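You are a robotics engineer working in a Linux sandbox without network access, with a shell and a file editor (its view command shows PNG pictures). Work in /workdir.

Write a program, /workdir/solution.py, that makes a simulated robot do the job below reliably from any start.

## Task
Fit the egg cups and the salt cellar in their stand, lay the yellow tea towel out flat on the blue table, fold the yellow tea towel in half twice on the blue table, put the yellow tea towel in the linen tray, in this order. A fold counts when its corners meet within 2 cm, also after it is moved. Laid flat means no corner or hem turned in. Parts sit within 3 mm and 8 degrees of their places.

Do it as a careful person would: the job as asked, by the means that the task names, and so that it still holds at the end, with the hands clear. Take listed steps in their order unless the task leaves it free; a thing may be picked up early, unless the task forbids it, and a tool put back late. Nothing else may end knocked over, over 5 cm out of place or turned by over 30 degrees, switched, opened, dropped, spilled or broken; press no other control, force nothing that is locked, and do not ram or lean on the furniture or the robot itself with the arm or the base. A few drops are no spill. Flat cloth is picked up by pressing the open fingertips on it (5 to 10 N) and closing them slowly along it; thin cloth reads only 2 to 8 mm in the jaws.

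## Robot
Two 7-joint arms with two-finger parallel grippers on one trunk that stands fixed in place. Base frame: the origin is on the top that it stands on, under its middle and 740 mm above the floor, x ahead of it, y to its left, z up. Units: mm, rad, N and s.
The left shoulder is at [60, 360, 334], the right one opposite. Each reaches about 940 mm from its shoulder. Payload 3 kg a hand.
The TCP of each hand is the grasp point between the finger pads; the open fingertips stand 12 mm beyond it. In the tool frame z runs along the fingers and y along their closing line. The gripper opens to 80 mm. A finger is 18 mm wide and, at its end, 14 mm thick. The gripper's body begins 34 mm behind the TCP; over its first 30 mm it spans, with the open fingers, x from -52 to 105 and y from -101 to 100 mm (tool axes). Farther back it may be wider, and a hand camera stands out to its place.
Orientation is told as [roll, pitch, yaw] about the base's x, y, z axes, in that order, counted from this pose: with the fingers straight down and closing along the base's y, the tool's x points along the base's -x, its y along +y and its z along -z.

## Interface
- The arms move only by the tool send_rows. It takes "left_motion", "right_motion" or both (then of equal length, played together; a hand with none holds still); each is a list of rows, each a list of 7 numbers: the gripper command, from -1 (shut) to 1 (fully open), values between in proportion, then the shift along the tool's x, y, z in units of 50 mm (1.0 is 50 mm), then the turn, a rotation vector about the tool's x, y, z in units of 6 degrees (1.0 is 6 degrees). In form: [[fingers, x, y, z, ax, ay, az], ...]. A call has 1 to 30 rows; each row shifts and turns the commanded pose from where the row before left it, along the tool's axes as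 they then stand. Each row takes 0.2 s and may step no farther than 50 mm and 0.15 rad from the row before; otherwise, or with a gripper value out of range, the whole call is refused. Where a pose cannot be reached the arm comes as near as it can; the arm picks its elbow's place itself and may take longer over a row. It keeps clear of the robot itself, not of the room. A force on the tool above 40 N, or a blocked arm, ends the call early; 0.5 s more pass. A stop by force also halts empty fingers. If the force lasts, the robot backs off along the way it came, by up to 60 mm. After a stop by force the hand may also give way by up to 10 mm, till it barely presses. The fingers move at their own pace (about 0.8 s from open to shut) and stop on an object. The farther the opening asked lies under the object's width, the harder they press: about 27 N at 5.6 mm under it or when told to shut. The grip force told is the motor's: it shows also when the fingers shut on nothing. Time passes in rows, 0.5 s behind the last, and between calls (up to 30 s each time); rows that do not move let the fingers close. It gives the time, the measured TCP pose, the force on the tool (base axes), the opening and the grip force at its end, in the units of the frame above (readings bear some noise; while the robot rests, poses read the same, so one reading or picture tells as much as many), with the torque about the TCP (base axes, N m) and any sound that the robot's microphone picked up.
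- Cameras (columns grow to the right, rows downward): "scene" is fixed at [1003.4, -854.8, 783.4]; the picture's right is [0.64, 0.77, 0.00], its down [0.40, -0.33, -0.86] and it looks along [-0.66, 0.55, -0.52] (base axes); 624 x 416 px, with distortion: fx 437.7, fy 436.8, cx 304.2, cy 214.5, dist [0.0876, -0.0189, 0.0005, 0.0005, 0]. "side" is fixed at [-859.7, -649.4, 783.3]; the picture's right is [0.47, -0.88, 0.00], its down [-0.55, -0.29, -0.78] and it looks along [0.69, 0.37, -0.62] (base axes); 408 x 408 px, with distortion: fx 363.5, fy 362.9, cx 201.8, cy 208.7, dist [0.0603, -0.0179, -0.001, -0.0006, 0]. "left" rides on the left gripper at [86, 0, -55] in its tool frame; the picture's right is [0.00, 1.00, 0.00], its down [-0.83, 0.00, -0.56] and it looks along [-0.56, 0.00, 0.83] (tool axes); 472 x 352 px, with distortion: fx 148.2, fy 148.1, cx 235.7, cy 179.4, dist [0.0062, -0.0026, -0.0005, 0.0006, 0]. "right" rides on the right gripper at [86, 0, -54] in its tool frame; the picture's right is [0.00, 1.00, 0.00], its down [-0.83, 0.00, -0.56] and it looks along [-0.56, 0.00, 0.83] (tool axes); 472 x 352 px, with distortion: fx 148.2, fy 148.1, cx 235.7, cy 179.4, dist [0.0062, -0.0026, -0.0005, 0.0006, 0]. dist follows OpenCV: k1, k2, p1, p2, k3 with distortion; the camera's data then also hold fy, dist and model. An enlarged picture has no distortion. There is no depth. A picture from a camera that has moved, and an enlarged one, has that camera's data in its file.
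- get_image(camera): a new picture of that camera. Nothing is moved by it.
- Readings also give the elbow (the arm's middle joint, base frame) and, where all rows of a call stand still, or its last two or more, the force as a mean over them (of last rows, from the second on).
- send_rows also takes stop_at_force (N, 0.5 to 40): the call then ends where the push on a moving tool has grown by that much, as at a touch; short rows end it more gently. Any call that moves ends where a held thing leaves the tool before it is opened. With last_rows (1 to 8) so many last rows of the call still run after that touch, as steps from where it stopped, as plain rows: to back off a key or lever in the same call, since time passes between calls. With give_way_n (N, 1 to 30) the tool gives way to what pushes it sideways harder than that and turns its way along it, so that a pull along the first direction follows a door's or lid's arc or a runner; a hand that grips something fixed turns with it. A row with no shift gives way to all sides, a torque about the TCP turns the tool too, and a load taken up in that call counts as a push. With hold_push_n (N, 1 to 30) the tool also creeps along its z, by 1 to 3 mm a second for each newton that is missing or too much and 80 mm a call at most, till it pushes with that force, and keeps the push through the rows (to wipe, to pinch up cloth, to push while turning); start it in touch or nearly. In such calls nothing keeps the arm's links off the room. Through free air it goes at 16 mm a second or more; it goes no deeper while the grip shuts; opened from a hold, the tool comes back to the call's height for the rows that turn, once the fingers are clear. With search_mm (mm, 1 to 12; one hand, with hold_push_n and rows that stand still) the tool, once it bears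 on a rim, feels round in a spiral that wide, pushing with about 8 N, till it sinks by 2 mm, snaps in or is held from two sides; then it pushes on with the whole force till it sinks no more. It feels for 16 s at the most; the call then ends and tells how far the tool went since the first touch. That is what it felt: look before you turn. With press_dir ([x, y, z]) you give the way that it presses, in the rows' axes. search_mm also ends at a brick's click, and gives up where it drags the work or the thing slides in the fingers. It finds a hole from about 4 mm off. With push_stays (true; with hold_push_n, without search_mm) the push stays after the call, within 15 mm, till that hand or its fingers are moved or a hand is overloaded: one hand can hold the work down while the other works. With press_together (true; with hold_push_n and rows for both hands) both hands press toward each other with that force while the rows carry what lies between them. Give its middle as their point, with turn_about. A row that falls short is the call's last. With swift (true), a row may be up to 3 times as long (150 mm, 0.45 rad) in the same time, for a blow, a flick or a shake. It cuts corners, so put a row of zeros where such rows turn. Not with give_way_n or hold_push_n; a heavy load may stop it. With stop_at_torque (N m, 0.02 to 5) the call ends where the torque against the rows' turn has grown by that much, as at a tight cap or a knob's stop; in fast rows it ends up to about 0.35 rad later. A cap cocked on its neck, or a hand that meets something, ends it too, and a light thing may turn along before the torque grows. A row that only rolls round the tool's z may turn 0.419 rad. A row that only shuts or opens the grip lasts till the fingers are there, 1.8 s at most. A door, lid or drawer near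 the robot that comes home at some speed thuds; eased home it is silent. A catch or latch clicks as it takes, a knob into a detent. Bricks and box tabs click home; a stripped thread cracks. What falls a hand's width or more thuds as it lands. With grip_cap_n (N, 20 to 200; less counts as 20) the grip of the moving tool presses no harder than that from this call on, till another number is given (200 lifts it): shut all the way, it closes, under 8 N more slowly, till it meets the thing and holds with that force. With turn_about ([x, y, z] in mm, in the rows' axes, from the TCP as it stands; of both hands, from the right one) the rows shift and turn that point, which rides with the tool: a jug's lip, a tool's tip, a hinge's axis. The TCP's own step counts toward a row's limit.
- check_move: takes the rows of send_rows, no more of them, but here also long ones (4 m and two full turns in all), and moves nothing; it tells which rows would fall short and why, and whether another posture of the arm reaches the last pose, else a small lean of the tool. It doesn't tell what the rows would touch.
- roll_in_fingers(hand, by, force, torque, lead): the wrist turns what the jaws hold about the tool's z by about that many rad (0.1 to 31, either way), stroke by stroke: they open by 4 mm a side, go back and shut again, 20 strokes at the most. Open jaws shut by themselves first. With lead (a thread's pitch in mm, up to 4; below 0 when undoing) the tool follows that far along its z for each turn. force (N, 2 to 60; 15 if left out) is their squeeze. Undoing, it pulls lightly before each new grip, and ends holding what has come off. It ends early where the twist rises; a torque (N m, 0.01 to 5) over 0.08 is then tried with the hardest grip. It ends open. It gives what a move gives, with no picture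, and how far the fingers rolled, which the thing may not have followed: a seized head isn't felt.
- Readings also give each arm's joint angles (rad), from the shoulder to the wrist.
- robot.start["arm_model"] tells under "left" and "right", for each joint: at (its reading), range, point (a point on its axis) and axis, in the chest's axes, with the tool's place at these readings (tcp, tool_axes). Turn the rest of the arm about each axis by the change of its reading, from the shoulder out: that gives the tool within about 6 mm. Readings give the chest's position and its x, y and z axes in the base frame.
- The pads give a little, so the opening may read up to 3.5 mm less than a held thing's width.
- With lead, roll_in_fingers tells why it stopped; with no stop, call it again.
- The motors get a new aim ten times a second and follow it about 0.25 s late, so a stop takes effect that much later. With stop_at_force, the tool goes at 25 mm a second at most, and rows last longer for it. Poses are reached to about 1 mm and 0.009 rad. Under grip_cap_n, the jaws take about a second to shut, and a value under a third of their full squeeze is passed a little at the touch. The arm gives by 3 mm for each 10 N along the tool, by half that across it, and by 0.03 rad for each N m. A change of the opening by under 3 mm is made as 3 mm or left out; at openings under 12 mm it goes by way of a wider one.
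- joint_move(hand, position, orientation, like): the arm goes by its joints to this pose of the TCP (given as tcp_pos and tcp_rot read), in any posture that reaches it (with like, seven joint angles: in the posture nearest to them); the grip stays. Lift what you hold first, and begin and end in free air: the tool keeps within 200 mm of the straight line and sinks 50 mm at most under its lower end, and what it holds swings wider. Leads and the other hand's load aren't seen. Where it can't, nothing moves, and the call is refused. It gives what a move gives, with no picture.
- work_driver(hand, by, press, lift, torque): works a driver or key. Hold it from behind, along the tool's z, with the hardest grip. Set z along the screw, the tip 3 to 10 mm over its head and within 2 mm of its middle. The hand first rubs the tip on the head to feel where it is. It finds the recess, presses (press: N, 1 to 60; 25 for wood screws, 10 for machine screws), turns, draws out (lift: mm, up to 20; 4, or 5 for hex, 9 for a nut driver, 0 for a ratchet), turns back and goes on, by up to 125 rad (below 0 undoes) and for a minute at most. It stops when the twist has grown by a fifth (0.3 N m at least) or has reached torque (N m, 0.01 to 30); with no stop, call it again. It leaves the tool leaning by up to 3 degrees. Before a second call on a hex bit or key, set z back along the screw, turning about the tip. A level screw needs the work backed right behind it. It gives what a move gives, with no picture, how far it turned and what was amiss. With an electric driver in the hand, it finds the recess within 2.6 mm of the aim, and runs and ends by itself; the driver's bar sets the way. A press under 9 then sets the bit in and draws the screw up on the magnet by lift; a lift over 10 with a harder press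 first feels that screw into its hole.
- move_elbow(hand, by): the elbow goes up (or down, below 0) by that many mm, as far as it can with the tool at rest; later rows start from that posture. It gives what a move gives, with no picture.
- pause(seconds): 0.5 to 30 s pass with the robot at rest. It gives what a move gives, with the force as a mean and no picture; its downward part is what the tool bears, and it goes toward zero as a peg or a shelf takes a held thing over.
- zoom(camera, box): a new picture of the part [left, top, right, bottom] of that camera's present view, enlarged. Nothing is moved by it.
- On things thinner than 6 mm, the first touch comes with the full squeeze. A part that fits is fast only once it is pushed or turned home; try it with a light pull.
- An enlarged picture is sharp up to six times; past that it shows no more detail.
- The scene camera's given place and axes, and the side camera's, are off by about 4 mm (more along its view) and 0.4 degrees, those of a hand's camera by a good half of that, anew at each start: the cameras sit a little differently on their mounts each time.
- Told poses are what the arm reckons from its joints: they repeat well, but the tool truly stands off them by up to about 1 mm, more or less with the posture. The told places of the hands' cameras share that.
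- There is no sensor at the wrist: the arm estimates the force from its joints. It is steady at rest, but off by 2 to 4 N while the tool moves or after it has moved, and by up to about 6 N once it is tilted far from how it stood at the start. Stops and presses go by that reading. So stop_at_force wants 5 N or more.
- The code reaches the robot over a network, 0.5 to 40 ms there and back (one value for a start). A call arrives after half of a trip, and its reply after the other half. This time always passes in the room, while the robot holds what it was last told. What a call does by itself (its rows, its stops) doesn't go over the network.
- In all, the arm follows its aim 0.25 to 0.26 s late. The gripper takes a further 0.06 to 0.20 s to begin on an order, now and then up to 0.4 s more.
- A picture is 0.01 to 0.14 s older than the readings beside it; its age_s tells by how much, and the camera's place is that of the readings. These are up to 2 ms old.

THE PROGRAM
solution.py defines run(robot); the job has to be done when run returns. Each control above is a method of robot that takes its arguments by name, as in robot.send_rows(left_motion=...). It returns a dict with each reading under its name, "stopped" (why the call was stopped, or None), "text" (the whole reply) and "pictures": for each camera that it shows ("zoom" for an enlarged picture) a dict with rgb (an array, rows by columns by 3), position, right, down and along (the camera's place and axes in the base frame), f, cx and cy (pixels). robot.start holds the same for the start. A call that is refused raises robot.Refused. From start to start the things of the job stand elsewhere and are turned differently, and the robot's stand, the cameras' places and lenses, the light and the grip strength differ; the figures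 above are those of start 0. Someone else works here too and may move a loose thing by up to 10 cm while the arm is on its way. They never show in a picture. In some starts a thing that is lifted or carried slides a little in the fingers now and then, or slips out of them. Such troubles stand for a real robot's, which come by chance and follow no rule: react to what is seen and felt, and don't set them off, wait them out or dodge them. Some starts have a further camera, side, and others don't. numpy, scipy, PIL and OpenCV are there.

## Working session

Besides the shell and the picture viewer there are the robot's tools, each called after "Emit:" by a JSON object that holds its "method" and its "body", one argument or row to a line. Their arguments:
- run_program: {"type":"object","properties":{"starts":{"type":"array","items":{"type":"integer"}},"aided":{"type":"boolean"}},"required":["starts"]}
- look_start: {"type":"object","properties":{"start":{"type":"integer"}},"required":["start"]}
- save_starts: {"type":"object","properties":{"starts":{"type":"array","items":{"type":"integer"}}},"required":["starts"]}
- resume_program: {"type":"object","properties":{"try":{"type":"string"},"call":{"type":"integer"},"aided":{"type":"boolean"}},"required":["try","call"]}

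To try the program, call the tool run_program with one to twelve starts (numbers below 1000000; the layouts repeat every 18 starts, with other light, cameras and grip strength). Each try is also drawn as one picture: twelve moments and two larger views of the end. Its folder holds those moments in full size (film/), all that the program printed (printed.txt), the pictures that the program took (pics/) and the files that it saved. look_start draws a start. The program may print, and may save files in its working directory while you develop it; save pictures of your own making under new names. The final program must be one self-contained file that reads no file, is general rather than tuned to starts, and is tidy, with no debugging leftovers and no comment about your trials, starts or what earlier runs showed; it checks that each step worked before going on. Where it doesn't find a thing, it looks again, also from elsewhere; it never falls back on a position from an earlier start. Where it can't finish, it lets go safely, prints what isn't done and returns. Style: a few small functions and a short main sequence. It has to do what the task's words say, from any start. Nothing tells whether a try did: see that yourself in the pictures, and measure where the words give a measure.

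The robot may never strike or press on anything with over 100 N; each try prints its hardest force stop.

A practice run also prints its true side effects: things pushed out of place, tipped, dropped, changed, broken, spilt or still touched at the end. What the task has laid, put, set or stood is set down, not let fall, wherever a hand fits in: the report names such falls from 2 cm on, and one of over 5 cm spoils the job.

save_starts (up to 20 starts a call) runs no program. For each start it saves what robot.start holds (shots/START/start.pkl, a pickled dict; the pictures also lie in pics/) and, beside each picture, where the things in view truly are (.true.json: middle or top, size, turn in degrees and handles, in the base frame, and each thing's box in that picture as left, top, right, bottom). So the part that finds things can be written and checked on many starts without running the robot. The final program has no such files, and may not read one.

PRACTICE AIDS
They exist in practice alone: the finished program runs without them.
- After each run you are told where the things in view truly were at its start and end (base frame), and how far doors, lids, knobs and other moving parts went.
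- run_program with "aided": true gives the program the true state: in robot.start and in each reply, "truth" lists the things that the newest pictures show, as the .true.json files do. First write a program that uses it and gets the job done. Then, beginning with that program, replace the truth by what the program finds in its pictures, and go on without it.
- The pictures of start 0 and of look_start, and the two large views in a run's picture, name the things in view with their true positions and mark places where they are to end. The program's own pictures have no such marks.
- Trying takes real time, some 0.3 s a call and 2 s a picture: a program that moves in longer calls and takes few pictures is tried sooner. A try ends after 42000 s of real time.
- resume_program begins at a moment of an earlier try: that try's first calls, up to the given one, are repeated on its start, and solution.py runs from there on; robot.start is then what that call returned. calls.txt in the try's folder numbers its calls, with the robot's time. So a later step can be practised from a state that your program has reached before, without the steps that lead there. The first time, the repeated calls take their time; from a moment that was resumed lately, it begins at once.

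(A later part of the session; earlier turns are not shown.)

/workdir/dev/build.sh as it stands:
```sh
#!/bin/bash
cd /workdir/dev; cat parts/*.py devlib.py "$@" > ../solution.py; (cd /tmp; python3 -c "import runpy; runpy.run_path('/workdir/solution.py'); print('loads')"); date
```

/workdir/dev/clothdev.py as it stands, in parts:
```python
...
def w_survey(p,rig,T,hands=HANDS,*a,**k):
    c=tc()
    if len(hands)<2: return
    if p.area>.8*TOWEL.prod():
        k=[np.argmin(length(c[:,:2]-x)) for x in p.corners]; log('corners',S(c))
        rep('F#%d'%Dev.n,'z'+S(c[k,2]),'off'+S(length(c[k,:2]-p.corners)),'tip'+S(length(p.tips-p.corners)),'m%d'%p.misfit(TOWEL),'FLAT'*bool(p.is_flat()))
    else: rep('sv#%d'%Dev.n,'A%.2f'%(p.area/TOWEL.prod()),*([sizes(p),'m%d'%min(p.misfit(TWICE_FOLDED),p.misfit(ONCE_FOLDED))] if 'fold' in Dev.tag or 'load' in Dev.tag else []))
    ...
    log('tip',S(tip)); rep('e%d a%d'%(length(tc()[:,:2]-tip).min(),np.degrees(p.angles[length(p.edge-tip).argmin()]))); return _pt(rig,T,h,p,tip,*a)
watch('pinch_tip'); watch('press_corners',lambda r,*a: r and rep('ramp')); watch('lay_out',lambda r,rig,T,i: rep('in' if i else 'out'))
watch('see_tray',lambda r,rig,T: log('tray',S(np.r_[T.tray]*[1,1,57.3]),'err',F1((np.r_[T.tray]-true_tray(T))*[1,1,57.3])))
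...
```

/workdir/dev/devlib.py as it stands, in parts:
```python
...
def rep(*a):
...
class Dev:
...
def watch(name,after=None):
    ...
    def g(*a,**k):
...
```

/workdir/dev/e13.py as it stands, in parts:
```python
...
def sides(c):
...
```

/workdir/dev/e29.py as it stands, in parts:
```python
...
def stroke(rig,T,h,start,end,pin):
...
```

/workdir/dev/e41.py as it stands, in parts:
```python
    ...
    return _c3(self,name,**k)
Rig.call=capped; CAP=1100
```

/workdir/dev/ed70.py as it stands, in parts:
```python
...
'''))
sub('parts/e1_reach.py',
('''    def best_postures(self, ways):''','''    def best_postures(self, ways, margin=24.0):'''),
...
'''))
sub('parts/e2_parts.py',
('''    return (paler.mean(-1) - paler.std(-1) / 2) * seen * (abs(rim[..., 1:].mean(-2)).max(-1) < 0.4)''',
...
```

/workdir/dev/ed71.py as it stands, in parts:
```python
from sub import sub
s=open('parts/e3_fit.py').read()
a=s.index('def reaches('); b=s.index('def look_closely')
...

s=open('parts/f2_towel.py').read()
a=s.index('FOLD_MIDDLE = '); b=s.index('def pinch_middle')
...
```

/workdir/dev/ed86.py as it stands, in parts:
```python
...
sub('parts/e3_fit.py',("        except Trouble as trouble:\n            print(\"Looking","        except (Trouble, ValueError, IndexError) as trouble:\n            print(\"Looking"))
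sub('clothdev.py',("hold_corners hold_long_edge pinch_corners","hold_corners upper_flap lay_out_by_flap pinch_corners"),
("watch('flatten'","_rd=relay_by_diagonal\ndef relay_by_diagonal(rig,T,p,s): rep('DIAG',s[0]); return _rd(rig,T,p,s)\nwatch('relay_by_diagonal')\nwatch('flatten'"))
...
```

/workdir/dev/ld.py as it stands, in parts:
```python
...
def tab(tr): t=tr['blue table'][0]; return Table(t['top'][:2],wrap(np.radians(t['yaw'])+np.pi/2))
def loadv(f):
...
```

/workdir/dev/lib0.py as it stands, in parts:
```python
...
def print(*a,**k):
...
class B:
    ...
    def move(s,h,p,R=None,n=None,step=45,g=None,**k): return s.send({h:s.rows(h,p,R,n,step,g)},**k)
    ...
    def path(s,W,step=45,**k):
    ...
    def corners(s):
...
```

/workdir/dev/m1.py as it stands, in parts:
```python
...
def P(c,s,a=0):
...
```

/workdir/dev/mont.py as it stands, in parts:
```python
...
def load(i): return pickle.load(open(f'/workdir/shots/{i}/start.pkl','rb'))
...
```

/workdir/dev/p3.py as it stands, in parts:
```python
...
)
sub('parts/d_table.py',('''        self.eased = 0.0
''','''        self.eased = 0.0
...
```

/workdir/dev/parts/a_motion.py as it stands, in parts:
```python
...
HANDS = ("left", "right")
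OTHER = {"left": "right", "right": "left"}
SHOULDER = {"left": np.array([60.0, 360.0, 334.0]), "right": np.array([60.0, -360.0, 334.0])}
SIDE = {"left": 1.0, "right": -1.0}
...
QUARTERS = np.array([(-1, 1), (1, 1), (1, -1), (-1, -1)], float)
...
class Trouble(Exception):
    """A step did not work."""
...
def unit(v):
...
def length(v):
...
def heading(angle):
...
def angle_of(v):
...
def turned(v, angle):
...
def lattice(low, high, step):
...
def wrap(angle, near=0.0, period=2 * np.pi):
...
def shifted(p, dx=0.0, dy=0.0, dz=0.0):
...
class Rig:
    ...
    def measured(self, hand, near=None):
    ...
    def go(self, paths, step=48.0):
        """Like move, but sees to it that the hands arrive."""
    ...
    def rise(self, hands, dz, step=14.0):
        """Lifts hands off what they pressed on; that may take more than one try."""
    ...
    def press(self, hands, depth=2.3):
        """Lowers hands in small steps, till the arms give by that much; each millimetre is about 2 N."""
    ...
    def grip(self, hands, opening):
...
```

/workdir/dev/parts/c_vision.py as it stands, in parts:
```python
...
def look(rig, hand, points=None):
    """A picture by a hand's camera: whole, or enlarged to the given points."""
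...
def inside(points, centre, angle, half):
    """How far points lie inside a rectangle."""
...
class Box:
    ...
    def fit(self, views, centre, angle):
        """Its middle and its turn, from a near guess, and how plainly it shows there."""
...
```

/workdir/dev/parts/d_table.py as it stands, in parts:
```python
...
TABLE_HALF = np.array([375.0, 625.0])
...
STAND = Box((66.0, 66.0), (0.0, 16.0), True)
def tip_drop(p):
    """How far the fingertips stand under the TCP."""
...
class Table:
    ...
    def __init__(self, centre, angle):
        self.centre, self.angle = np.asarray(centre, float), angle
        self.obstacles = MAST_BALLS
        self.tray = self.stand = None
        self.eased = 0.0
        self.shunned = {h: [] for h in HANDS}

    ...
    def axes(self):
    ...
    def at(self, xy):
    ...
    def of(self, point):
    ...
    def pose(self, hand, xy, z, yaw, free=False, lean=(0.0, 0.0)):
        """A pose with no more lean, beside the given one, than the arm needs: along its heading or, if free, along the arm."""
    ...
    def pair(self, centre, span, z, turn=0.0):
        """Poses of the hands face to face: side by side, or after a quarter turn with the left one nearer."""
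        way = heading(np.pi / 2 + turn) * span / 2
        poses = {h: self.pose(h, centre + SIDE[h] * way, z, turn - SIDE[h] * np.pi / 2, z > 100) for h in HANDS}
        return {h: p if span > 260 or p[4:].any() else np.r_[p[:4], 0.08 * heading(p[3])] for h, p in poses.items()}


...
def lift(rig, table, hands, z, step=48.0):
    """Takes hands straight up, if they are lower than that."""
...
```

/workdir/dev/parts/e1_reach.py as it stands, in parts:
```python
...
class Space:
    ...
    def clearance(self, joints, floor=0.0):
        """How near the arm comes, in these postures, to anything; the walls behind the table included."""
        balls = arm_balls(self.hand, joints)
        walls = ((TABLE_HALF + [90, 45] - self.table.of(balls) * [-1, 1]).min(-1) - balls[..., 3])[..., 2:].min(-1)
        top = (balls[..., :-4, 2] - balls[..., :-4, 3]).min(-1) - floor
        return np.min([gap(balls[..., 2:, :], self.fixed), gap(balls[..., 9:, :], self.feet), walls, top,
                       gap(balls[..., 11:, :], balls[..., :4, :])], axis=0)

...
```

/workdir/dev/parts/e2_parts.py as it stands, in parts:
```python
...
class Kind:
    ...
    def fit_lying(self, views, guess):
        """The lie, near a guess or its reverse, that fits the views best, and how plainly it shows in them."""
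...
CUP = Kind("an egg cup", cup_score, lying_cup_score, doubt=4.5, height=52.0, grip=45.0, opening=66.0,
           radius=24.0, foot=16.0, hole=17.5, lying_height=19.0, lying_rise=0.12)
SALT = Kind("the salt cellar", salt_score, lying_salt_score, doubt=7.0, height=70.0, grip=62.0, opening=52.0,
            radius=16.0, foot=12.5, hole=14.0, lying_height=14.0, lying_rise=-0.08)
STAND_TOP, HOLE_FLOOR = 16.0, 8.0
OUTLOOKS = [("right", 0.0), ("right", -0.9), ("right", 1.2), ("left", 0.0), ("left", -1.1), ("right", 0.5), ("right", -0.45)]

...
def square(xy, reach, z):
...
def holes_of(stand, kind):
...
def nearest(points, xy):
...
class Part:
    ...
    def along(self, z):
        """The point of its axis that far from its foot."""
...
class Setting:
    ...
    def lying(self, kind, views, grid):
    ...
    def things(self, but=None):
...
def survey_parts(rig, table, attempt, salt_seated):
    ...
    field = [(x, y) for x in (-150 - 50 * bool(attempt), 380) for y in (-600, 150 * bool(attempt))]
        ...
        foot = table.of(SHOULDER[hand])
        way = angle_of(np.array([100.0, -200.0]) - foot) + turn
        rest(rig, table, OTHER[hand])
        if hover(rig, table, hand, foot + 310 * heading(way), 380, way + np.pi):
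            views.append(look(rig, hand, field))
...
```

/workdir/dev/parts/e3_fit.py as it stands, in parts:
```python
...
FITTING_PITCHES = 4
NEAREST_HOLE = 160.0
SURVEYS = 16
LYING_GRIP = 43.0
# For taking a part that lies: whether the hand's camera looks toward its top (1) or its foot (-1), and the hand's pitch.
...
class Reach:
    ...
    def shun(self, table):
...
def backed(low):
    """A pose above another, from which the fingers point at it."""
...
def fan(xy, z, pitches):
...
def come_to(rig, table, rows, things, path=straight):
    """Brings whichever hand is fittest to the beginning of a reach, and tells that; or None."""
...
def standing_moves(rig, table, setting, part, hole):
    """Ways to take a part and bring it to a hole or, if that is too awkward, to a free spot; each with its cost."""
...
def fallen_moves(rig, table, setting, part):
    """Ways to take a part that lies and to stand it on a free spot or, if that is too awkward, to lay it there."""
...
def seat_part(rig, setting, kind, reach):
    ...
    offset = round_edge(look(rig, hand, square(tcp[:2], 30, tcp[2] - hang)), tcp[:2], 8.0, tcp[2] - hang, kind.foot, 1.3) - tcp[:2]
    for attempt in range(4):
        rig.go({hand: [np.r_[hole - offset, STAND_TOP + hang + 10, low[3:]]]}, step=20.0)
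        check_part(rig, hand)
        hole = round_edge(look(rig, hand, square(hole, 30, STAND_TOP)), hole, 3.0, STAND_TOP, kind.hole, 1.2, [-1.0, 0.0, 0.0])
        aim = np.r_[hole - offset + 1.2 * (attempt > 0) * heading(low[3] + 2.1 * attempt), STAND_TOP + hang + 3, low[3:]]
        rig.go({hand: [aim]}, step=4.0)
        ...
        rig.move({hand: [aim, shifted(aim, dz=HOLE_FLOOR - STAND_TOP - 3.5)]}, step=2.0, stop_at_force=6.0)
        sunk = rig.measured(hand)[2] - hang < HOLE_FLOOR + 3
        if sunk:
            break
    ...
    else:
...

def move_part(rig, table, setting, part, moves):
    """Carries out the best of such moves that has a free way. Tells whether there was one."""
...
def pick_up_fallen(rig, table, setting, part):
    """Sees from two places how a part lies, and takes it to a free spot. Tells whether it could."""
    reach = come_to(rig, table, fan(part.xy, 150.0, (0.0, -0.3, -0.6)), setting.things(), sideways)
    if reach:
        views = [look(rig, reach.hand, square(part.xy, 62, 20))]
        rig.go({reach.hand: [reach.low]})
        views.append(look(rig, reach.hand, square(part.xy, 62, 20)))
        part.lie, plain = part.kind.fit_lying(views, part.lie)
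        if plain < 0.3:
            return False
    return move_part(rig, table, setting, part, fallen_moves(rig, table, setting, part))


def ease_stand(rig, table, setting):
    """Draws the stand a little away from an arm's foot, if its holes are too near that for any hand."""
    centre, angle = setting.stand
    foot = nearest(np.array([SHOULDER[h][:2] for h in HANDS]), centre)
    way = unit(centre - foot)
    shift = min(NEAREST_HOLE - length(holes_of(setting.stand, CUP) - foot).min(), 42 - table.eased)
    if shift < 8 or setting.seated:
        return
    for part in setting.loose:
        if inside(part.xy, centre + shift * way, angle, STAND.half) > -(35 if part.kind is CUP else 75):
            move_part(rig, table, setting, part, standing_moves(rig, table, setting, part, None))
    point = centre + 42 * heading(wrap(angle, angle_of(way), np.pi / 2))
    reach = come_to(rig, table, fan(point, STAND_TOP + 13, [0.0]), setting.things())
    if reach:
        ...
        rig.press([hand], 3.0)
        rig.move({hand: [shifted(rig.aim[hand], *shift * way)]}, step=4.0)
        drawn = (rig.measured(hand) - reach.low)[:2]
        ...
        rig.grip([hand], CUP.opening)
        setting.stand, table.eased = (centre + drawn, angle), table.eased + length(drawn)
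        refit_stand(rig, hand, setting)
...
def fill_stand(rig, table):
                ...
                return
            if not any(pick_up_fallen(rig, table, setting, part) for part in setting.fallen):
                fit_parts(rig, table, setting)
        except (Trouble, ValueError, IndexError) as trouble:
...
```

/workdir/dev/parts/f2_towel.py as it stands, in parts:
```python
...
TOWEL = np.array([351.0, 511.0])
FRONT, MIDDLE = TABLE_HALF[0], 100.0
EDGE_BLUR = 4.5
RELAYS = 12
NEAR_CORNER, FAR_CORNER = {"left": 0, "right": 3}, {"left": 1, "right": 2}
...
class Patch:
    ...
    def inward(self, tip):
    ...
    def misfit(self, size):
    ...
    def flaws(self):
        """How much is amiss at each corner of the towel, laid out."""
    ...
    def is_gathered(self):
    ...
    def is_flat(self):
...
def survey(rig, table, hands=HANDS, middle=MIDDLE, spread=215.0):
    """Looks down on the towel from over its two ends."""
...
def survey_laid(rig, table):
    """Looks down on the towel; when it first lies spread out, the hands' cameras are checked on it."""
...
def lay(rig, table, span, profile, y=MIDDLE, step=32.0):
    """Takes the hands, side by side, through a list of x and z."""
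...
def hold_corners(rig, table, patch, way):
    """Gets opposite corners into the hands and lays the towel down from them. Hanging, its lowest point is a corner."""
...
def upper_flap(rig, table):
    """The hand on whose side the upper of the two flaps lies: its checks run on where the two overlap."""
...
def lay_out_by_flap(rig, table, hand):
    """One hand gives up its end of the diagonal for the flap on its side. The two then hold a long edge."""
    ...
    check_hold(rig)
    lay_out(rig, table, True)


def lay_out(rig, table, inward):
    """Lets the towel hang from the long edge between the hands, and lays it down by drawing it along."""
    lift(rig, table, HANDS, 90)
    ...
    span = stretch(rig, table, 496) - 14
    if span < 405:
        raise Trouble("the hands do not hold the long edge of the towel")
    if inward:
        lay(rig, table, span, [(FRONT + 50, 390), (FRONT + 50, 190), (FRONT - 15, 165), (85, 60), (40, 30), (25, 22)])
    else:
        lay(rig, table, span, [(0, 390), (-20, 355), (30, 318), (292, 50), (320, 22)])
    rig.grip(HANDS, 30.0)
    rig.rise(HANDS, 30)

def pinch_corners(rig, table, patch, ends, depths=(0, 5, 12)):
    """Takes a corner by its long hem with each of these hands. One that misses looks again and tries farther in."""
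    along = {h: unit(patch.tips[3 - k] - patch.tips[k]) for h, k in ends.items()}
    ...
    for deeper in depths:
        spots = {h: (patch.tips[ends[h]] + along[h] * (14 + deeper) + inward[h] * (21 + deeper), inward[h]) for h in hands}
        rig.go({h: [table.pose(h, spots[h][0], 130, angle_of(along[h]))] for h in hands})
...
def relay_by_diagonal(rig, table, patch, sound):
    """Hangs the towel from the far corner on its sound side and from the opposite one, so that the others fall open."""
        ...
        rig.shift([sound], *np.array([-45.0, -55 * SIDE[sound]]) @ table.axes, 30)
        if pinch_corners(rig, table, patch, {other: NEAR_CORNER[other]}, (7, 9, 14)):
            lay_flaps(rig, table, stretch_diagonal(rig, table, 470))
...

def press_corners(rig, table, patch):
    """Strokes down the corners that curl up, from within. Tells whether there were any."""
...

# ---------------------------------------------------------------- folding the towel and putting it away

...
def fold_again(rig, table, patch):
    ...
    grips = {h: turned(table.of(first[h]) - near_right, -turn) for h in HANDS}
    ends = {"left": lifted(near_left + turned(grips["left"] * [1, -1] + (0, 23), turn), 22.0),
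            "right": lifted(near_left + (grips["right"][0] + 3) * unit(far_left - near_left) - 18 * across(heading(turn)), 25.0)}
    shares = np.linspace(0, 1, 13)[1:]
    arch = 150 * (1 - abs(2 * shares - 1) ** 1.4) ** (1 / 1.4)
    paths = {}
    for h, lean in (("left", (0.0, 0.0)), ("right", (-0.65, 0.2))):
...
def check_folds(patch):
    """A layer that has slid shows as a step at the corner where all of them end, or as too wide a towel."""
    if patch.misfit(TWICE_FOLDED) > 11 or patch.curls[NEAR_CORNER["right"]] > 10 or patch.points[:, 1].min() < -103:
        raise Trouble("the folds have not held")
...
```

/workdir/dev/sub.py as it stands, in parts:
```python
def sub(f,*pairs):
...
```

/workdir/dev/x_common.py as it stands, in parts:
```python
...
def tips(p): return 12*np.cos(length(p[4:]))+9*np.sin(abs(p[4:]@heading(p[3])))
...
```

```bash
cd /workdir/dev; rm -rf parts_087; cp -r parts parts_087; cat sub.py; cat > ed1.py <<'E'
from sub import sub
sub('parts/e3_fit.py',
("""    for attempt in range(4):
        rig.go({hand: [np.r_[hole - offset, STAND_TOP""","""    heights = []
    for attempt in range(5):
        nudge = attempt if attempt < 4 else np.argmin(heights)
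        rig.go({hand: [np.r_[hole - offset, STAND_TOP"""),
("1.2 * (attempt > 0) * heading(low[3] + 2.1 * attempt)","1.2 * (nudge > 0) * heading(low[3] + 2.1 * nudge)"),
("""        sunk = rig.measured(hand)[2] - hang < HOLE_FLOOR + 3
""","""        heights.append(rig.measured(hand)[2] - hang)
        sunk = heights[-1] < HOLE_FLOOR + 3
"""),
('''    """Sees from two places how a part lies, and takes it to a free spot. Tells whether it could."""
    reach = come_to(rig, table, fan(part.xy, 150.0, (0.0, -0.3, -0.6)), setting.things(), sideways)
    if reach:
        views = [look(rig, reach.hand, square(part.xy, 62, 20))]
        rig.go({reach.hand: [reach.low]})
        views.append(look(rig, reach.hand, square(part.xy, 62, 20)))
        part.lie, plain = part.kind.fit_lying(views, part.lie)
        if plain < 0.3:
            return False
    return move_part(rig, table, setting, part, fallen_moves(rig, table, setting, part))
''','''    """Sees from two places whether a part lies, and how; if so, takes it to a free spot. Tells whether it did."""
    reach = come_to(rig, table, backed(fan(part.xy, 70.0, (0.0, -0.3, -0.6))), setting.things(), sideways)
    if reach:
        rig.grip([reach.hand], 80.0)
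        views = [look(rig, reach.hand, square(part.xy, 70, 20))]
        rig.go({reach.hand: [reach.low]})
        views.append(look(rig, reach.hand, square(part.xy, 70, 20)))
        reach.shun(table)
        guesses = [p.lie for p in [part] + setting.lying(part.kind, views, lattice(part.xy - 39, part.xy + 40, 3.0)) if p.lie is not None]
        lie, plain = max((part.kind.fit_lying(views, guess) for guess in guesses[:2]), key=lambda fit: fit[1], default=(None, 0.0))
        if plain < 0.35 or abs(lie[4]) > 0.8:
            return False
        part.xy, part.lie = lie[:2], lie
    return part.lie is not None and move_part(rig, table, setting, part, fallen_moves(rig, table, setting, part))
'''),
('''    """Draws the stand a little away from an arm's foot, if its holes are too near that for any hand."""
    centre, angle = setting.stand
    foot = nearest(np.array([SHOULDER[h][:2] for h in HANDS]), centre)
    way = unit(centre - foot)
    shift = min(NEAREST_HOLE - length(holes_of(setting.stand, CUP) - foot).min(), 42 - table.eased)
    if shift < 8 or setting.seated:
        return
    for part in setting.loose:
        if inside(part.xy, centre + shift * way, angle, STAND.half) > -(35 if part.kind is CUP else 75):
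            move_part(rig, table, setting, part, standing_moves(rig, table, setting, part, None))
    point = centre + 42 * heading(wrap(angle, angle_of(way), np.pi / 2))
''','''    """Draws the stand a little aside, if its holes are too near an arm's foot or if it is in the towel's way."""
    (centre, angle), shifts = setting.stand, lattice((-110, -110), (111, 111), 2.0).reshape(-1, 2)
    nearness = NEAREST_HOLE - length(holes_of(setting.stand, CUP) + shifts[:, None] - SHOULDER["right"][:2]).min(1)
    faults = np.c_[length(shifts), nearness, length(table.eased + shifts) - 42, table.of(centre + shifts) - STAND_LIMIT]
    shift = shifts[np.argmin(np.maximum(0, faults) @ [1, 3, 5, 10, 10])]
    if length(shift) < (25 if setting.seated else 8):
        return
    for part in setting.loose:
        if inside(part.xy, centre + shift, angle, STAND.half) > -(35 if part.kind is CUP else 75):
            move_part(rig, table, setting, part, standing_moves(rig, table, setting, part, None))
    point = centre + 42 * heading(wrap(angle, angle_of(shift), np.pi / 2))
'''),
("if length(shift) < (25 if setting.seated else 8):","if length(shift) < 8 or setting.seated:"),
("shifted(rig.aim[hand], *shift * way)","shifted(rig.aim[hand], *shift)"),
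("table.eased + length(drawn)","table.eased + drawn"),
("NEAREST_HOLE = 160.0\n","NEAREST_HOLE = 160.0\nSTAND_LIMIT = np.array([320.0, -298.0])\n"),
("""            if not any(pick_up_fallen(rig, table, setting, part) for part in setting.fallen):
""","""            doubtful = [part for part in setting.loose if part.kind is SALT and attempt]
            if not any(pick_up_fallen(rig, table, setting, part) for part in setting.fallen + doubtful):
"""))
sub('parts/d_table.py',("self.eased = 0.0","self.eased = np.zeros(2)"),
("turn - SIDE[h] * np.pi / 2, z > 100) for","turn - SIDE[h] * np.pi / 2, z > 100 or centre[0] > 300) for"))
sub('parts/e1_reach.py',("[90, 45]","[80, 35]"))
sub('parts/e2_parts.py',('("left", -1.1)','("left", 0.5)'),
("""        way = angle_of(np.array([100.0, -200.0]) - foot) + turn
""","""        spot = foot + 310 * heading(angle_of(np.array([100.0, -200.0]) - foot) + turn)
"""),
("foot + 310 * heading(way), 380, way + np.pi)",'spot, 380, angle_of(table.of(SHOULDER["right"]) - spot))'))
s=open('parts/f2_towel.py').read()
a=s.index('def press_corners'); b=s.index('# ---------------------------------------------------------------- folding')
s=s[:a]+'''def stroke(rig, table, patch, ends, within, depth, draw_to=None):
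    """Strokes shut fingers out toward corners and presses them down that far within these; may then draw those to an x."""
    paths, draws = {}, {}
    for h, k in ends.items():
        points = patch.corners[k] - np.outer((within + 46, within + 12, within), turned(unit(QUARTERS[k]), patch.turn))
        draws[h] = np.array([0.0 if draw_to is None else draw_to - patch.corners[k, 0], 0.0])
        last = table.pose(h, points[-1] + draws[h], 15, -SIDE[h] * np.pi / 2)
        paths[h] = [np.r_[table.at(point), tip_drop(last) + z, last[3:]] for point, z in zip(points, (11, 9, 3.5))]
    rig.opening.update(dict.fromkeys(ends, 0.0))
    rig.go({h: [table.pose(h, table.of(path[0]), 100, -SIDE[h] * np.pi / 2)] for h, path in paths.items()})
    rig.go({h: path[:1] for h, path in paths.items()}, step=22.0)
    rig.move({h: path[1:] for h, path in paths.items()}, step=7.0)
    rig.press(ends, depth)
    if draw_to is not None:
        rig.move({h: [shifted(rig.aim[h], *draw @ table.axes, -0.3)] for h, draw in draws.items()}, step=6.0)
    rig.rise(ends, 35)
    rig.opening.update(dict.fromkeys(ends, 40.0))
    lift(rig, table, ends, 130)


def smooth_out(rig, table):
    """Draws the towel in over the front edge, which opens its hem, and presses down curled corners. Tells how it lies."""
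    patch = survey(rig, table)
    for _ in range(2):
        if patch.area > 0.55 * TOWEL.prod() and patch.tips[:, 0].max() > FRONT - 5 and patch.corners[::3, 0].max() > NEAR_HEM + 5:
            stroke(rig, table, patch, NEAR_CORNER, 30, 2.3, NEAR_HEM)
            patch = survey_laid(rig, table)
    if patch.is_flat() or patch.flaws().max() > 21 or patch.curls.max() < 5:
        return patch
    for ends in (FAR_CORNER, NEAR_CORNER):
        curled = {h: k for h, k in ends.items() if patch.curls[k] > 5}
        if curled:
            stroke(rig, table, patch, curled, 6, 1.2)
    return survey(rig, table)


def flatten(rig, table, patch, way):
    """Lays the towel out flat, however it lies on the table. While it is not, it is turned over and laid out anew."""
    fresh, held, turns = None, True, 0
    if patch.area < 0.85 * TOWEL.prod() or patch.misfit(TOWEL) > 45:
        hold_corners(rig, table, patch, way)
        fresh = upper_flap(rig, table)
        lay_out_by_flap(rig, table, fresh)
    for _ in range(RELAYS):
        patch = smooth_out(rig, table)
        if patch.is_flat():
            return patch
        if patch.area < 0.7 * TOWEL.prod():
            break
        if turns > (0 if patch.is_gathered() else 2):
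            sound = min(HANDS, key=lambda h: patch.curls[FAR_CORNER[h]] - 10 * (h == fresh))
            relay_by_diagonal(rig, table, patch, sound)
            fresh, turns = OTHER[sound], 0
        else:
            held, turns = pinch_corners(rig, table, patch, NEAR_CORNER if held else FAR_CORNER, 31), turns + 1
            if held:
                lay_out(rig, table)
    raise Trouble("the towel does not lie flat")


'''+s[b:]
open('parts/f2_towel.py','w').write(s)
sub('parts/f2_towel.py',
("FRONT, MIDDLE = TABLE_HALF[0], 100.0","FRONT, NEAR_HEM, MIDDLE = TABLE_HALF[0], 8.0, 100.0"),
("    lay_out(rig, table, True)\n","    lay_out(rig, table)\n"),
('''def lay_out(rig, table, inward):
    """Lets the towel hang from the long edge between the hands, and lays it down by drawing it along."""''',
'''def lay_out(rig, table):
    """Lets the towel hang from the long hem between the hands, and draws it out till that is over the front edge."""'''),
("span < 405","span < 375"),
("""    if inward:
        lay(rig, table, span, [(FRONT + 50, 390), (FRONT + 50, 190), (FRONT - 15, 165), (85, 60), (40, 30), (25, 22)])
    else:
        lay(rig, table, span, [(0, 390), (-20, 355), (30, 318), (292, 50), (320, 22)])
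""","""    lay(rig, table, span, [(0, 390), (-20, 355), (30, 318), (180, 195), (330, 72), (FRONT + 25, 32)])
"""),
("def pinch_corners(rig, table, patch, ends, depths=(0, 5, 12)):","def pinch_corners(rig, table, patch, ends, beside=14, depths=(0, 5, 12)):"),
('"""Takes a corner by its long hem with each of these hands. One that misses looks again and tries farther in."""','"""Takes the long hem that far beside a corner with each of these hands. One that misses tries again, farther in."""'),
("along[h] * (14 + deeper) + inward[h] * (21 + deeper)","along[h] * (beside + deeper) + inward[h] * (18 + deeper)"),
("{other: NEAR_CORNER[other]}, (7, 9, 14))","{other: NEAR_CORNER[other]}, depths=(9, 5, 12))"),
("+ (0, 23), turn)","+ (0, 8), turn)"),
("    arch = 150 * (1 - abs(2 * shares - 1) ** 1.4) ** (1 / 1.4)\n","    fullness = np.where(shares < 0.5, 1.4, 1.15)\n    arch = 150 * (1 - abs(2 * shares - 1) ** fullness) ** (1 / fullness)\n"),
('patch.curls[NEAR_CORNER["right"]] > 10 or patch.points[:, 1].min() < -103','patch.curls[NEAR_CORNER["right"]] > 10 or patch.sides[0] > 188'),
)
E
python3 ed1.py; sed -n '/^class Box/,$p' parts/c_vision.py | head -5; cat m1.py; grep -n 'FOLD1\|F2\|grips\|ptak\|pmid' ../runs/087_start219/rep.txt ../runs/087_start210/rep.txt | cut -d: -f3- | tr '\n' '|'
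```

```text
def sub(f,*pairs):
    s=open(f).read()
    for a,b in pairs:
        assert a in s,(f,a)
        s=s.replace(a,b)
    open(f,'w').write(s)
class Box:
    """A rectangular thing: its half sides, the heights of its rim, and whether it is warmer than what is round it."""

    def __init__(self, half, heights, warm):
        self.half, self.heights, self.sign = np.array(half), heights, 1.0 if warm else -1.0
def see_tray(rig,T): hover(rig,T,'left',np.maximum(T.tray[0],(120,0)),350,-np.pi/2)
def P(c,s,a=0):
    g=lattice((-160,-330),(374,560),2.); return Patch(g,inside(g,np.array(c),a,np.array(s)/2)>0,np.zeros(g.shape[:2]+(3,)))
@guarded
def run(robot):
    global towel_on_table
    rig=Rig(robot); T=find_table(rig); T.stand=true_stand(); home=np.r_[T.tray]; rep(S(home*[1,1,57.3])); rest(rig,T,'left')
    slide_tray(rig,T,TRAY_ASIDE); towel_on_table=lambda *a: P((190,100),(350,505)); p=survey(rig,T)
    if VAR:
        globals()["towel_in"]=lambda *a: p; globals()["stretch"]=lambda rig,T,m: m
        rest(rig,T,'left'); fetch_towel(rig,T); survey(rig,T); hold_corners(rig,T,p,(1,.25)); lay_out_by_flap(rig,T,upper_flap(rig,T)); survey(rig,T); relay_by_diagonal(rig,T,p,'left'); survey(rig,T); relay_by_diagonal(rig,T,p,'right'); survey(rig,T)
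        pinch_corners(rig,T,p,FAR_CORNER); lay_out(rig,T,False); pinch_corners(rig,T,survey(rig,T),NEAR_CORNER); lay_out(rig,T,True); survey(rig,T)
    check_cameras(rig,T); p.tips=p.tips+9; press_corners(rig,T,p); p.tips=p.tips-9; survey(rig,T)
    y=max(T.of(holes_of(T.stand,CUP))[:,1].max()+292,-10); rep('y',y); T.obstacles=np.vstack([T.obstacles]+[Part(CUP,h,8.).balls() for h in holes_of(T.stand,CUP)])
    towel_on_table=lambda *a: P((255,y+15),(256,355),.11); p=fold_once(rig,T,p)
    towel_on_table=lambda *a: P((243,y+103),(256,180),.11); p=fold_again(rig,T,p); draw_to_edge(rig,T,p); towel_on_table=lambda *a: P((280,y+105),(256,180),.13)
    load_tray(rig,T); slide_tray(rig,T,(160.,280.,home[2]),home); rest(rig,T,'left')
pmid l2.2/31 r1.7/28|FOLD1 [16,19]|ptak l2.0/31|grips 2.0 3.1|F2 G57 x[0,47,20,44] y[0,-33,-3,-21] z[1,1,1,9]|pmid l2.5/36 rX|pmid r2.8/13|FOLD1 [11,12]|ptak l1.8/36|grips 1.8 2.5|F2 G11 x[0,4,7,4] y[0,-1,3,-7] z[1,3,5,8]|pmid lX r2.5/36|pmid l2.8/13|FOLD1 [13,18]|ptak l1.8/35|grips 1.8 2.8|F2 G21 x[0,2,2,-9] y[0,-1,-1,-2] z[1,8,10,20]|ptak l4.8/25|grips 4.8 6.8|
```

```bash
cd /workdir/dev; python3 - <<'E'
from sub import sub
sub('clothdev.py',("watch('press_corners',lambda r,*a: r and rep('ramp')); watch('lay_out',lambda r,rig,T,i: rep('in' if i else 'out'))","watch('stroke',lambda r,*a: rep('ramp' if len(a)<7 else 'in')); watch('lay_out',lambda *a: rep('out'))"),
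("if p.area>.8*TOWEL.prod():","if p.area>.62*TOWEL.prod():"))
sub('m1.py',("pinch_corners(rig,T,p,FAR_CORNER); lay_out(rig,T,False); pinch_corners(rig,T,survey(rig,T),NEAR_CORNER); lay_out(rig,T,True); survey(rig,T)","pinch_corners(rig,T,p,FAR_CORNER,31); lay_out(rig,T); pinch_corners(rig,T,survey(rig,T),NEAR_CORNER,31); lay_out(rig,T); survey(rig,T)"),
("p.tips=p.tips+9; press_corners(rig,T,p); p.tips=p.tips-9;","stroke(rig,T,P((265,100),(350,505)),NEAR_CORNER,30,2.3,NEAR_HEM); survey(rig,T); stroke(rig,T,p,FAR_CORNER,6,1.2); stroke(rig,T,p,NEAR_CORNER,6,1.2);"))
E
./build.sh cupdev.py clothdev.py m1.py; sed -n '/__main__\|sys.argv/p' mock.py | head; for s in 26 18 21; do echo == $s; python3 mock.py $s 2 2>&1 | grep -v '^p\|^sv\|^F#\|^e[0-9]' | tr '\n' '|' | cut -c1-900; echo; done
```

```text
loads
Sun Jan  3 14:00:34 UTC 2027
i=int(sys.argv[1]); d='/tmp/mock_start%d'%i; shutil.rmtree(d,ignore_errors=True); os.makedirs(d); os.chdir(d)
r=Robot(); G['run'](r); print('t',r.st['t']); os.system('tail -%s rep.txt; grep -A25 Traceback log.txt'%(sys.argv[2] if len(sys.argv)>2 else 5))
== 26
tray #555 [103,309,-8]|t 692.8|

== 18
tray #558 [44,366,-6]|CLOSE 40 fetch_towel 91 5 10 13 [55,203,634] [137,74,548] [136,384,400] [137,74,306] [0.2 0.1 -0.1 1.7 0.0 1.3 -2.3] [-1.0 -1.1 1.4 1.9 1.1 1.5 -0.2]|CLOSE 40 fetch_towel 108 -10 5 11 [-195,33,637] [-50,8,473] [136,384,400] [57,53,266] [0.2 0.1 -0.1 1.7 0.0 1.3 -2.3] [-0.9 -1.1 1.5 1.9 1.1 1.5 -0.1]|CLOSE 40 fetch_towel 76 -10 0 10 [-282,-60,334] [-121,-76,394] [136,384,400] [36,47,164] [0.2 0.1 -0.1 1.7 0.0 1.3 -2.3] [-0.9 -1.2 1.7 2.0 1.3 1.3 -0.1]|CLOSE 41 fetch_towel 57 -20 0 10 [-282,-60,334] [-129,-75,337] [136,384,400] [29,45,102] [0.2 0.1 -0.1 1.7 0.0 1.3 -2.3] [-0.9 -1.3 1.8 2.0 1.4 1.3 -0.1]|CLOSE 42 fetch_towel 63 -17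 0 10 [-282,-60,334] [-130,-70,287] [136,384,400] [29,45,45] [0.2 0.1 -0.1 1.7 0.0 1.3 -2.3] [-0.9 -1.3 1.9 2.0 1.5 1.2 -0.1]|CLOSE 43 fetch_towel 46 -36 0 10 [-282,-60,334] [-148,-79,288] [136,384,400] [6,45,53] [0.2 0.1 -0.1 1.7 0.0 1.3 -2.

== 21
tray #560 [49,377,-6]|CLOSE 42 fetch_towel 80 7 10 13 [71,186,635] [138,63,548] [135,373,400] [138,63,306] [-0.1 0.1 0.1 1.8 -0.0 1.3 -2.4] [-1.1 -1.2 1.4 1.7 1.2 1.7 -0.1]|CLOSE 42 fetch_towel 90 -24 0 10 [-216,-95,334] [-88,-98,470] [135,373,400] [58,41,266] [-0.1 0.1 0.1 1.8 -0.0 1.3 -2.4] [-1.0 -1.3 1.5 1.7 1.3 1.6 -0.0]|CLOSE 42 fetch_towel 18 -27 0 10 [-216,-95,334] [-109,-104,376] [135,373,400] [37,35,164] [-0.1 0.1 0.1 1.8 -0.0 1.3 -2.4] [-0.9 -1.4 1.6 1.8 1.4 1.5 -0.0]|CLOSE 43 fetch_towel 6 -25 0 10 [-216,-95,334] [-114,-106,330] [135,373,400] [30,33,102] [-0.1 0.1 0.1 1.8 -0.0 1.3 -2.4] [-1.0 -1.4 1.8 1.8 1.4 1.3 0.0]|CLOSE 44 fetch_towel 18 -28 0 10 [-216,-95,334] [-112,-102,285] [135,373,400] [30,33,45] [-0.1 0.1 0.1 1.8 -0.0 1.3 -2.4] [-1.0 -1.4 1.9 1.8 1.4 1.2 0.0]|CLOSE 45 fetch_towel 2 -23 0 10 [-216,-95,334] [-129,-110,289] [135,373,400] [7,33,53] [-0.1 0.1 0.1 1.8 -0.0
```

```bash
cd /workdir/dev; for s in 26 18; do echo == $s; grep -c 'EXC\|^P#' /tmp/mock_start$s/rep.txt; awk '/>> stroke/{n++} n==1' /tmp/mock_start$s/log.txt | sed -E "s/send_rows t [0-9.]* //; s/ e\[[^]]*\]//g; s/ q\[[^]]*\]//g; s/ F\[[^]]*\]//g; s/([0-9]{2})\.[0-9]([] ])/\1\2/g" | grep '^#' | sed -n '1,3p;15,18p' | cut -c1-150;  grep -B4 -m1 'REP out' /tmp/mock_start$s/log.txt | sed -E "s/send_rows t [0-9.]* //; s/ e\[[^]]*\]//g;  s/ F\[[^]]*\]//g; s/([0-9]{2})\.[0-9]([] ])/\1\2/g" | cut -c1-220; done; for s in 18 21; do python3 mock.py $s 1 2>&1 | grep CLOSE | awk '{print $3}' | sort | uniq -c; done
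```

```text
== 26
0
#354 l [145 298 100 -90 -0.0 0.0] w2.5/25 r [145 -98 100 90 0.0 -0.0] w2.5/25 
#355 l [145 298 25 -90 -0.0 28] w2.5/25 r [145 -98 25 90 0.0 -31] w2.5/25 
#356 l [113 330 18 -90 -0.0 28] w2.5/25 r [113 -130 18 90 0.0 -31] w2.5/25 
#368 l [113 330 6.2 -90 -0.0 28] w2.5/25 r [113 -130 7.0 90 0.0 -31] w2.5/25 
#369 l [29 330 5.9 -90 -0.0 28] w2.5/25 r [29 -130 6.7 90 0.0 -31] w2.5/25 
#370 l [29 330 40 -90 -0.0 28] w2.5/25 r [29 -130 41 90 0.0 -31] w2.5/25 
#371 l [29 330 130 -90 -0.0 35] w40.0/0.0 r [29 -130 130 90 0.0 -39] w40.0/0.0 
#127 move_elbo t 153 r [200 -115 390 90 -0.0 -0.0] w2.5/25 q[1.53,-0.97,-0.86,2.41,-0.68,1.51,-0.57] 
#128 l [400 341 32 -90 0.0 0.0] w2.5/25 q[0.29,0.58,-0.06,2.13,0.08,0.43,-1.41] r [400 -141 32 90 -0.0 -0.0] w2.5/25 q[2.34,-1.01,-2.14,2.04,-1.21,0.87,-0.64] 
#129 l [400 341 32 -90 0.0 0.0] w30.0/0.0 q[0.29,0.58,-0.06,2.13,0.08,0.43,-1.41] r [400 -141 32 90 -0.0 -0.0] w30.0/0.0 q[2.34,-1.01,-2.14,2.04,-1.21,0.87,-0.64] 
#130 l [400 341 62 -90 0.0 0.0] w30.0/0.0 q[0.31,0.51,-0.08,2.15,0.08,0.49,-1.41] r [400 -141 62 90 -0.0 -0.0] w30.0/0.0 q[2.26,-1.02,-2.03,2.06,-1.22,0.96,-0.64] 
REP out
== 18
0
#354 l [145 298 100 -90 0.0 0.0] w2.5/25 r [145 -98 100 90 0.0 -0.0] w2.5/25 
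#355 l [145 298 23 -90 0.0 0.0] w2.5/25 r [145 -98 23 90 0.0 -0.0] w2.5/25 
#356 l [113 330 15 -90 0.0 0.0] w2.5/25 r [113 -130 15 90 0.0 -0.0] w2.5/25 
#368 l [113 330 -2.5 -90 0.0 0.0] w2.5/25 r [113 -130 -2.5 90 0.0 -0.0] w2.5/25 
#369 l [29 330 -2.8 -90 0.0 0.0] w2.5/25 r [29 -130 -2.8 90 0.0 -0.0] w2.5/25 
#370 l [29 330 32 -90 0.0 0.0] w2.5/25 r [29 -130 32 90 0.0 -0.0] w2.5/25 
#371 l [29 330 130 -90 0.0 0.0] w40.0/0.0 r [29 -130 130 90 0.0 -0.0] w40.0/0.0 
#129 joint_mov t 158 l [200 315 390 -90 -0.0 -0.0] w2.5/25 q[0.25,0.18,-0.01,1.68,0.0,1.28,-2.13] 
#130 l [400 341 32 -90 15 7.5] w2.5/25 q[0.57,1.15,-0.33,1.17,0.48,0.59,-2.25] r [400 -141 32 90 0.0 -0.0] w2.5/25 q[0.39,0.37,-0.09,2.58,0.17,0.2,-0.64] 
#131 l [400 341 32 -90 15 7.5] w30.0/0.0 q[0.57,1.15,-0.33,1.17,0.48,0.59,-2.25] r [400 -141 32 90 0.0 -0.0] w30.0/0.0 q[0.39,0.37,-0.09,2.58,0.17,0.2,-0.64] 
#132 l [400 341 62 -90 15 7.5] w30.0/0.0 q[0.58,1.09,-0.34,1.21,0.48,0.61,-2.25] r [400 -141 62 90 0.0 -0.0] w30.0/0.0 q[0.4,0.27,-0.11,2.61,0.11,0.27,-0.6] 
REP out
      1 166
      1 63
      7 fetch_towel
      1 177
      1 7
      1 89
      7 fetch_towel
```

```bash
cd /workdir/dev; cat > t79.py <<'E'
from ld import *
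import time,re
for s in range(18):
    tr={}
    for f in glob.glob('/workdir/shots/%d/pics/*.true.json'%s):
        j=json.load(open(f)); j=j if isinstance(j,list) else j.get('things',j)
        for t in j: tr.setdefault(t['name'],[t])
    T=tab(tr); t=tr['egg cup stand'][0]; stand=np.array(t['centre'][:2]),np.radians(t['yaw']); out=[]
    for mv in((0,0),(0,95)):
        centre=stand[0]+np.array(mv)@T.axes; shifts=lattice((-110,-110),(111,111),2.0).reshape(-1,2)
        nearness = NEAREST_HOLE - length(holes_of((centre,stand[1]), CUP) + shifts[:, None] - SHOULDER["right"][:2]).min(1)
        faults = np.c_[length(shifts), nearness, length(shifts) - 42, T.of(centre + shifts) - STAND_LIMIT]
        out.append(shifts[np.argmin(np.maximum(0, faults) @ [1, 3, 5, 10, 10])]@T.axes.T)
    print(s,T.of(stand[0]).round(),*np.round(out),end=' | ')
print()
fs=sorted(glob.glob('/workdir/runs/0[678]*_start*/s*_pick_up_fallen_*.png'))
class St(Setting):
    def __init__(s,st): s.stand=st
for a,b in list(zip(fs[::2],fs[1::2])):
    V=[loadv(a),loadv(b)]; tr=V[1][2]; h={'l':'left','r':'right'}[b[-5]]; xy=np.array(V[1][1][h+'_tcp_pos'][:2])
    d,kind,t=min([(length(t['centre'][:2]-xy),k,t) for k,nm in((CUP,'banded egg cup'),(SALT,'blue salt cellar')) for t in tr.get(nm,[])],key=lambda x:x[0])
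    e=tr['egg cup stand'][0]; t0=time.time(); views=[v[0] for v in V]
    G=St((np.array(e['centre'][:2]),np.radians(e['yaw']))).lying(kind,views,lattice(xy-39,xy+40,3.))
    F=[kind.fit_lying(views,g.lie) for g in G[:2]]
    print(a.split('/')[3][-3:],kind.name[-3:],'tilt',t.get('tilt'),['%.2f e%d r%.1f'%(p,length(l[:3]-t['centre']),l[4]) for l,p in F],end=' | ')
E
python3 t79.py
```

```text
0 [ 279. -371.] [27. 33.] [ -0. -23.] | 1 [ 222. -417.] [10. 41.] [0. 0.] | 2 [ 264. -402.] [0. 0.] [0. 0.] | 3 [ 265. -398.] [ 0. 42.] [0. 0.] | 4 [ 238. -440.] [0. 0.] [0. 0.] | 5 [ 266. -342.] [ 7. 18.] [ -0. -51.] | 6 [ 263. -343.] [0. 0.] [  0. -50.] | 7 [ 235. -309.] [0. 6.] [ -1. -83.] | 8 [ 272. -336.] [0. 0.] [  0. -56.] | 9 [ 285. -375.] [ 3. 23.] [ -1. -18.] | 10 [ 230. -414.] [ 0. 42.] [0. 0.] | 11 [ 252. -438.] [0. 0.] [0. 0.] | 12 [ 293. -392.] [ 4. 35.] [-1. -1.] | 13 [ 300. -409.] [0. 0.] [0. 0.] | 14 [ 234. -414.] [-14.  40.] [0. 0.] | 15 [ 287. -373.] [20. 37.] [ -0. -20.] | 16 [ 251. -403.] [0. 0.] [0. 0.] | 17 [ 266. -364.] [0. 0.] [  0. -30.] | 
180 cup tilt 83 ['0.77 e4 r-0.0', '0.51 e16 r-0.2'] | 180 cup tilt 0 ['0.46 e127 r-0.2'] | 180 cup tilt 0 ['0.78 e89 r-0.5'] | 180 cup tilt 83 ['0.83 e7 r0.1'] | 183 cup tilt 83 ['0.89 e3 r0.2'] | 183 lar tilt 0 [] | 186 cup tilt 83 ['0.87 e5 r0.3'] | 188 cup tilt 68 ['0.85 e4 r0.3', '0.85 e4 r0.3'] | 189 cup tilt 83 ['0.84 e2 r0.2'] | 190 cup tilt 0 [] | 190 cup tilt 0 [] | 190 cup tilt 0 ['0.47 e8 r-0.3'] | 192 cup tilt 83 ['0.90 e7 r0.4'] | 192 cup tilt 83 ['0.83 e7 r0.3'] | 192 cup tilt 83 ['0.87 e6 r0.2'] | 192 cup tilt 83 ['0.87 e6 r0.2'] | 192 lar tilt 0 [] | 204 cup tilt 83 [] | 204 cup tilt 83 [] | 204 cup tilt 83 [] | 204 cup tilt 83 [] | 204 cup tilt 83 [] | 212 lar tilt 95 ['0.81 e2 r-0.1'] | 
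```

```bash
cd /workdir/dev; python3 - <<'E'
from sub import sub
sub('parts/e3_fit.py',("        reach.shun(table)\n        guesses","        guesses"),("abs(lie[4]) > 0.8:\n","abs(lie[4]) > 0.8:\n            reach.shun(table)\n"))
sub('e41.py',("CAP=1100","CAP=800"))
E
./build.sh cupdev.py clothdev.py trace.py e41.py e30.py; python3 -m pyflakes ../solution.py 2>/dev/null | grep undefined | head; python3 mock.py 26 8 2>&1 | cut -c1-200 | tail -12
```

```text
loads
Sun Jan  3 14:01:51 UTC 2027
CLOSE 117 ease_stand -26 98 11 0 [-16,-187,309] [-85,-235,334] [88,-238,102] [-27,-856,460] [1.4 0.9 -0.2 1.4 0.2 0.9 -1.2] [-1.2 0.2 -0.2 1.5 0.0 1.4 0.7]
CLOSE 118 ease_stand -29 99 11 0 [-16,-187,331] [-85,-235,334] [88,-238,124] [-27,-856,460] [1.4 0.8 -0.2 1.4 0.2 1.0 -1.2] [-1.2 0.2 -0.2 1.5 0.0 1.4 0.7]
CLOSE 157 ease_stand 9 92 11 0 [-16,-187,243] [-85,-235,334] [88,-238,36] [-27,-856,460] [1.3 1.0 -0.1 1.3 0.2 0.8 -1.2] [-1.2 0.2 -0.2 1.5 0.0 1.4 0.7]
CLOSE 157 ease_stand -26 98 11 0 [-16,-187,309] [-85,-235,334] [88,-238,102] [-27,-856,460] [1.4 0.9 -0.2 1.4 0.2 0.9 -1.2] [-1.2 0.2 -0.2 1.5 0.0 1.4 0.7]
CLOSE 158 ease_stand -29 99 11 0 [-16,-187,331] [-85,-235,334] [88,-238,124] [-27,-856,460] [1.4 0.8 -0.2 1.4 0.2 1.0 -1.2] [-1.2 0.2 -0.2 1.5 0.0 1.4 0.7]
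CLOSE 195 ease_stand -19 116 11 0 [-12,-180,309] [-85,-235,334] [88,-238,102] [-27,-856,460] [1.3 0.9 -0.0 1.4 0.0 0.9 -1.9] [-1.2 0.2 -0.2 1.5 0.0 1.4 0.7]
CLOSE 196 ease_stand -23 117 11 0 [-12,-180,331] [-85,-235,334] [88,-238,124] [-27,-856,460] [1.3 0.8 -0.0 1.4 0.0 1.0 -1.9] [-1.2 0.2 -0.2 1.5 0.0 1.4 0.7]
CLOSE 233 ease_stand -19 116 11 0 [-12,-180,309] [-85,-235,334] [88,-238,102] [-27,-856,460] [1.3 0.9 -0.0 1.4 0.0 0.9 -1.9] [-1.2 0.2 -0.2 1.5 0.0 1.4 0.7]
CLOSE 234 ease_stand -23 117 11 0 [-12,-180,331] [-85,-235,334] [88,-238,124] [-27,-856,460] [1.3 0.8 -0.0 1.4 0.0 1.0 -1.9] [-1.2 0.2 -0.2 1.5 0.0 1.4 0.7]
CLOSE 271 ease_stand -22 108 11 0 [-14,-183,309] [-85,-235,334] [88,-238,102] [-27,-856,460] [1.3 0.9 -0.1 1.4 0.1 0.9 -0.4] [-1.2 0.2 -0.2 1.5 0.0 1.4 0.7]
CLOSE 272 ease_stand -26 109 11 0 [-14,-183,331] [-85,-235,334] [88,-238,124] [-27,-856,460] [1.3 0.8 -0.1 1.4 0.1 1.0 -0.4] [-1.2 0.2 -0.2 1.5 0.0 1.4 0.7]
t 663.4
```

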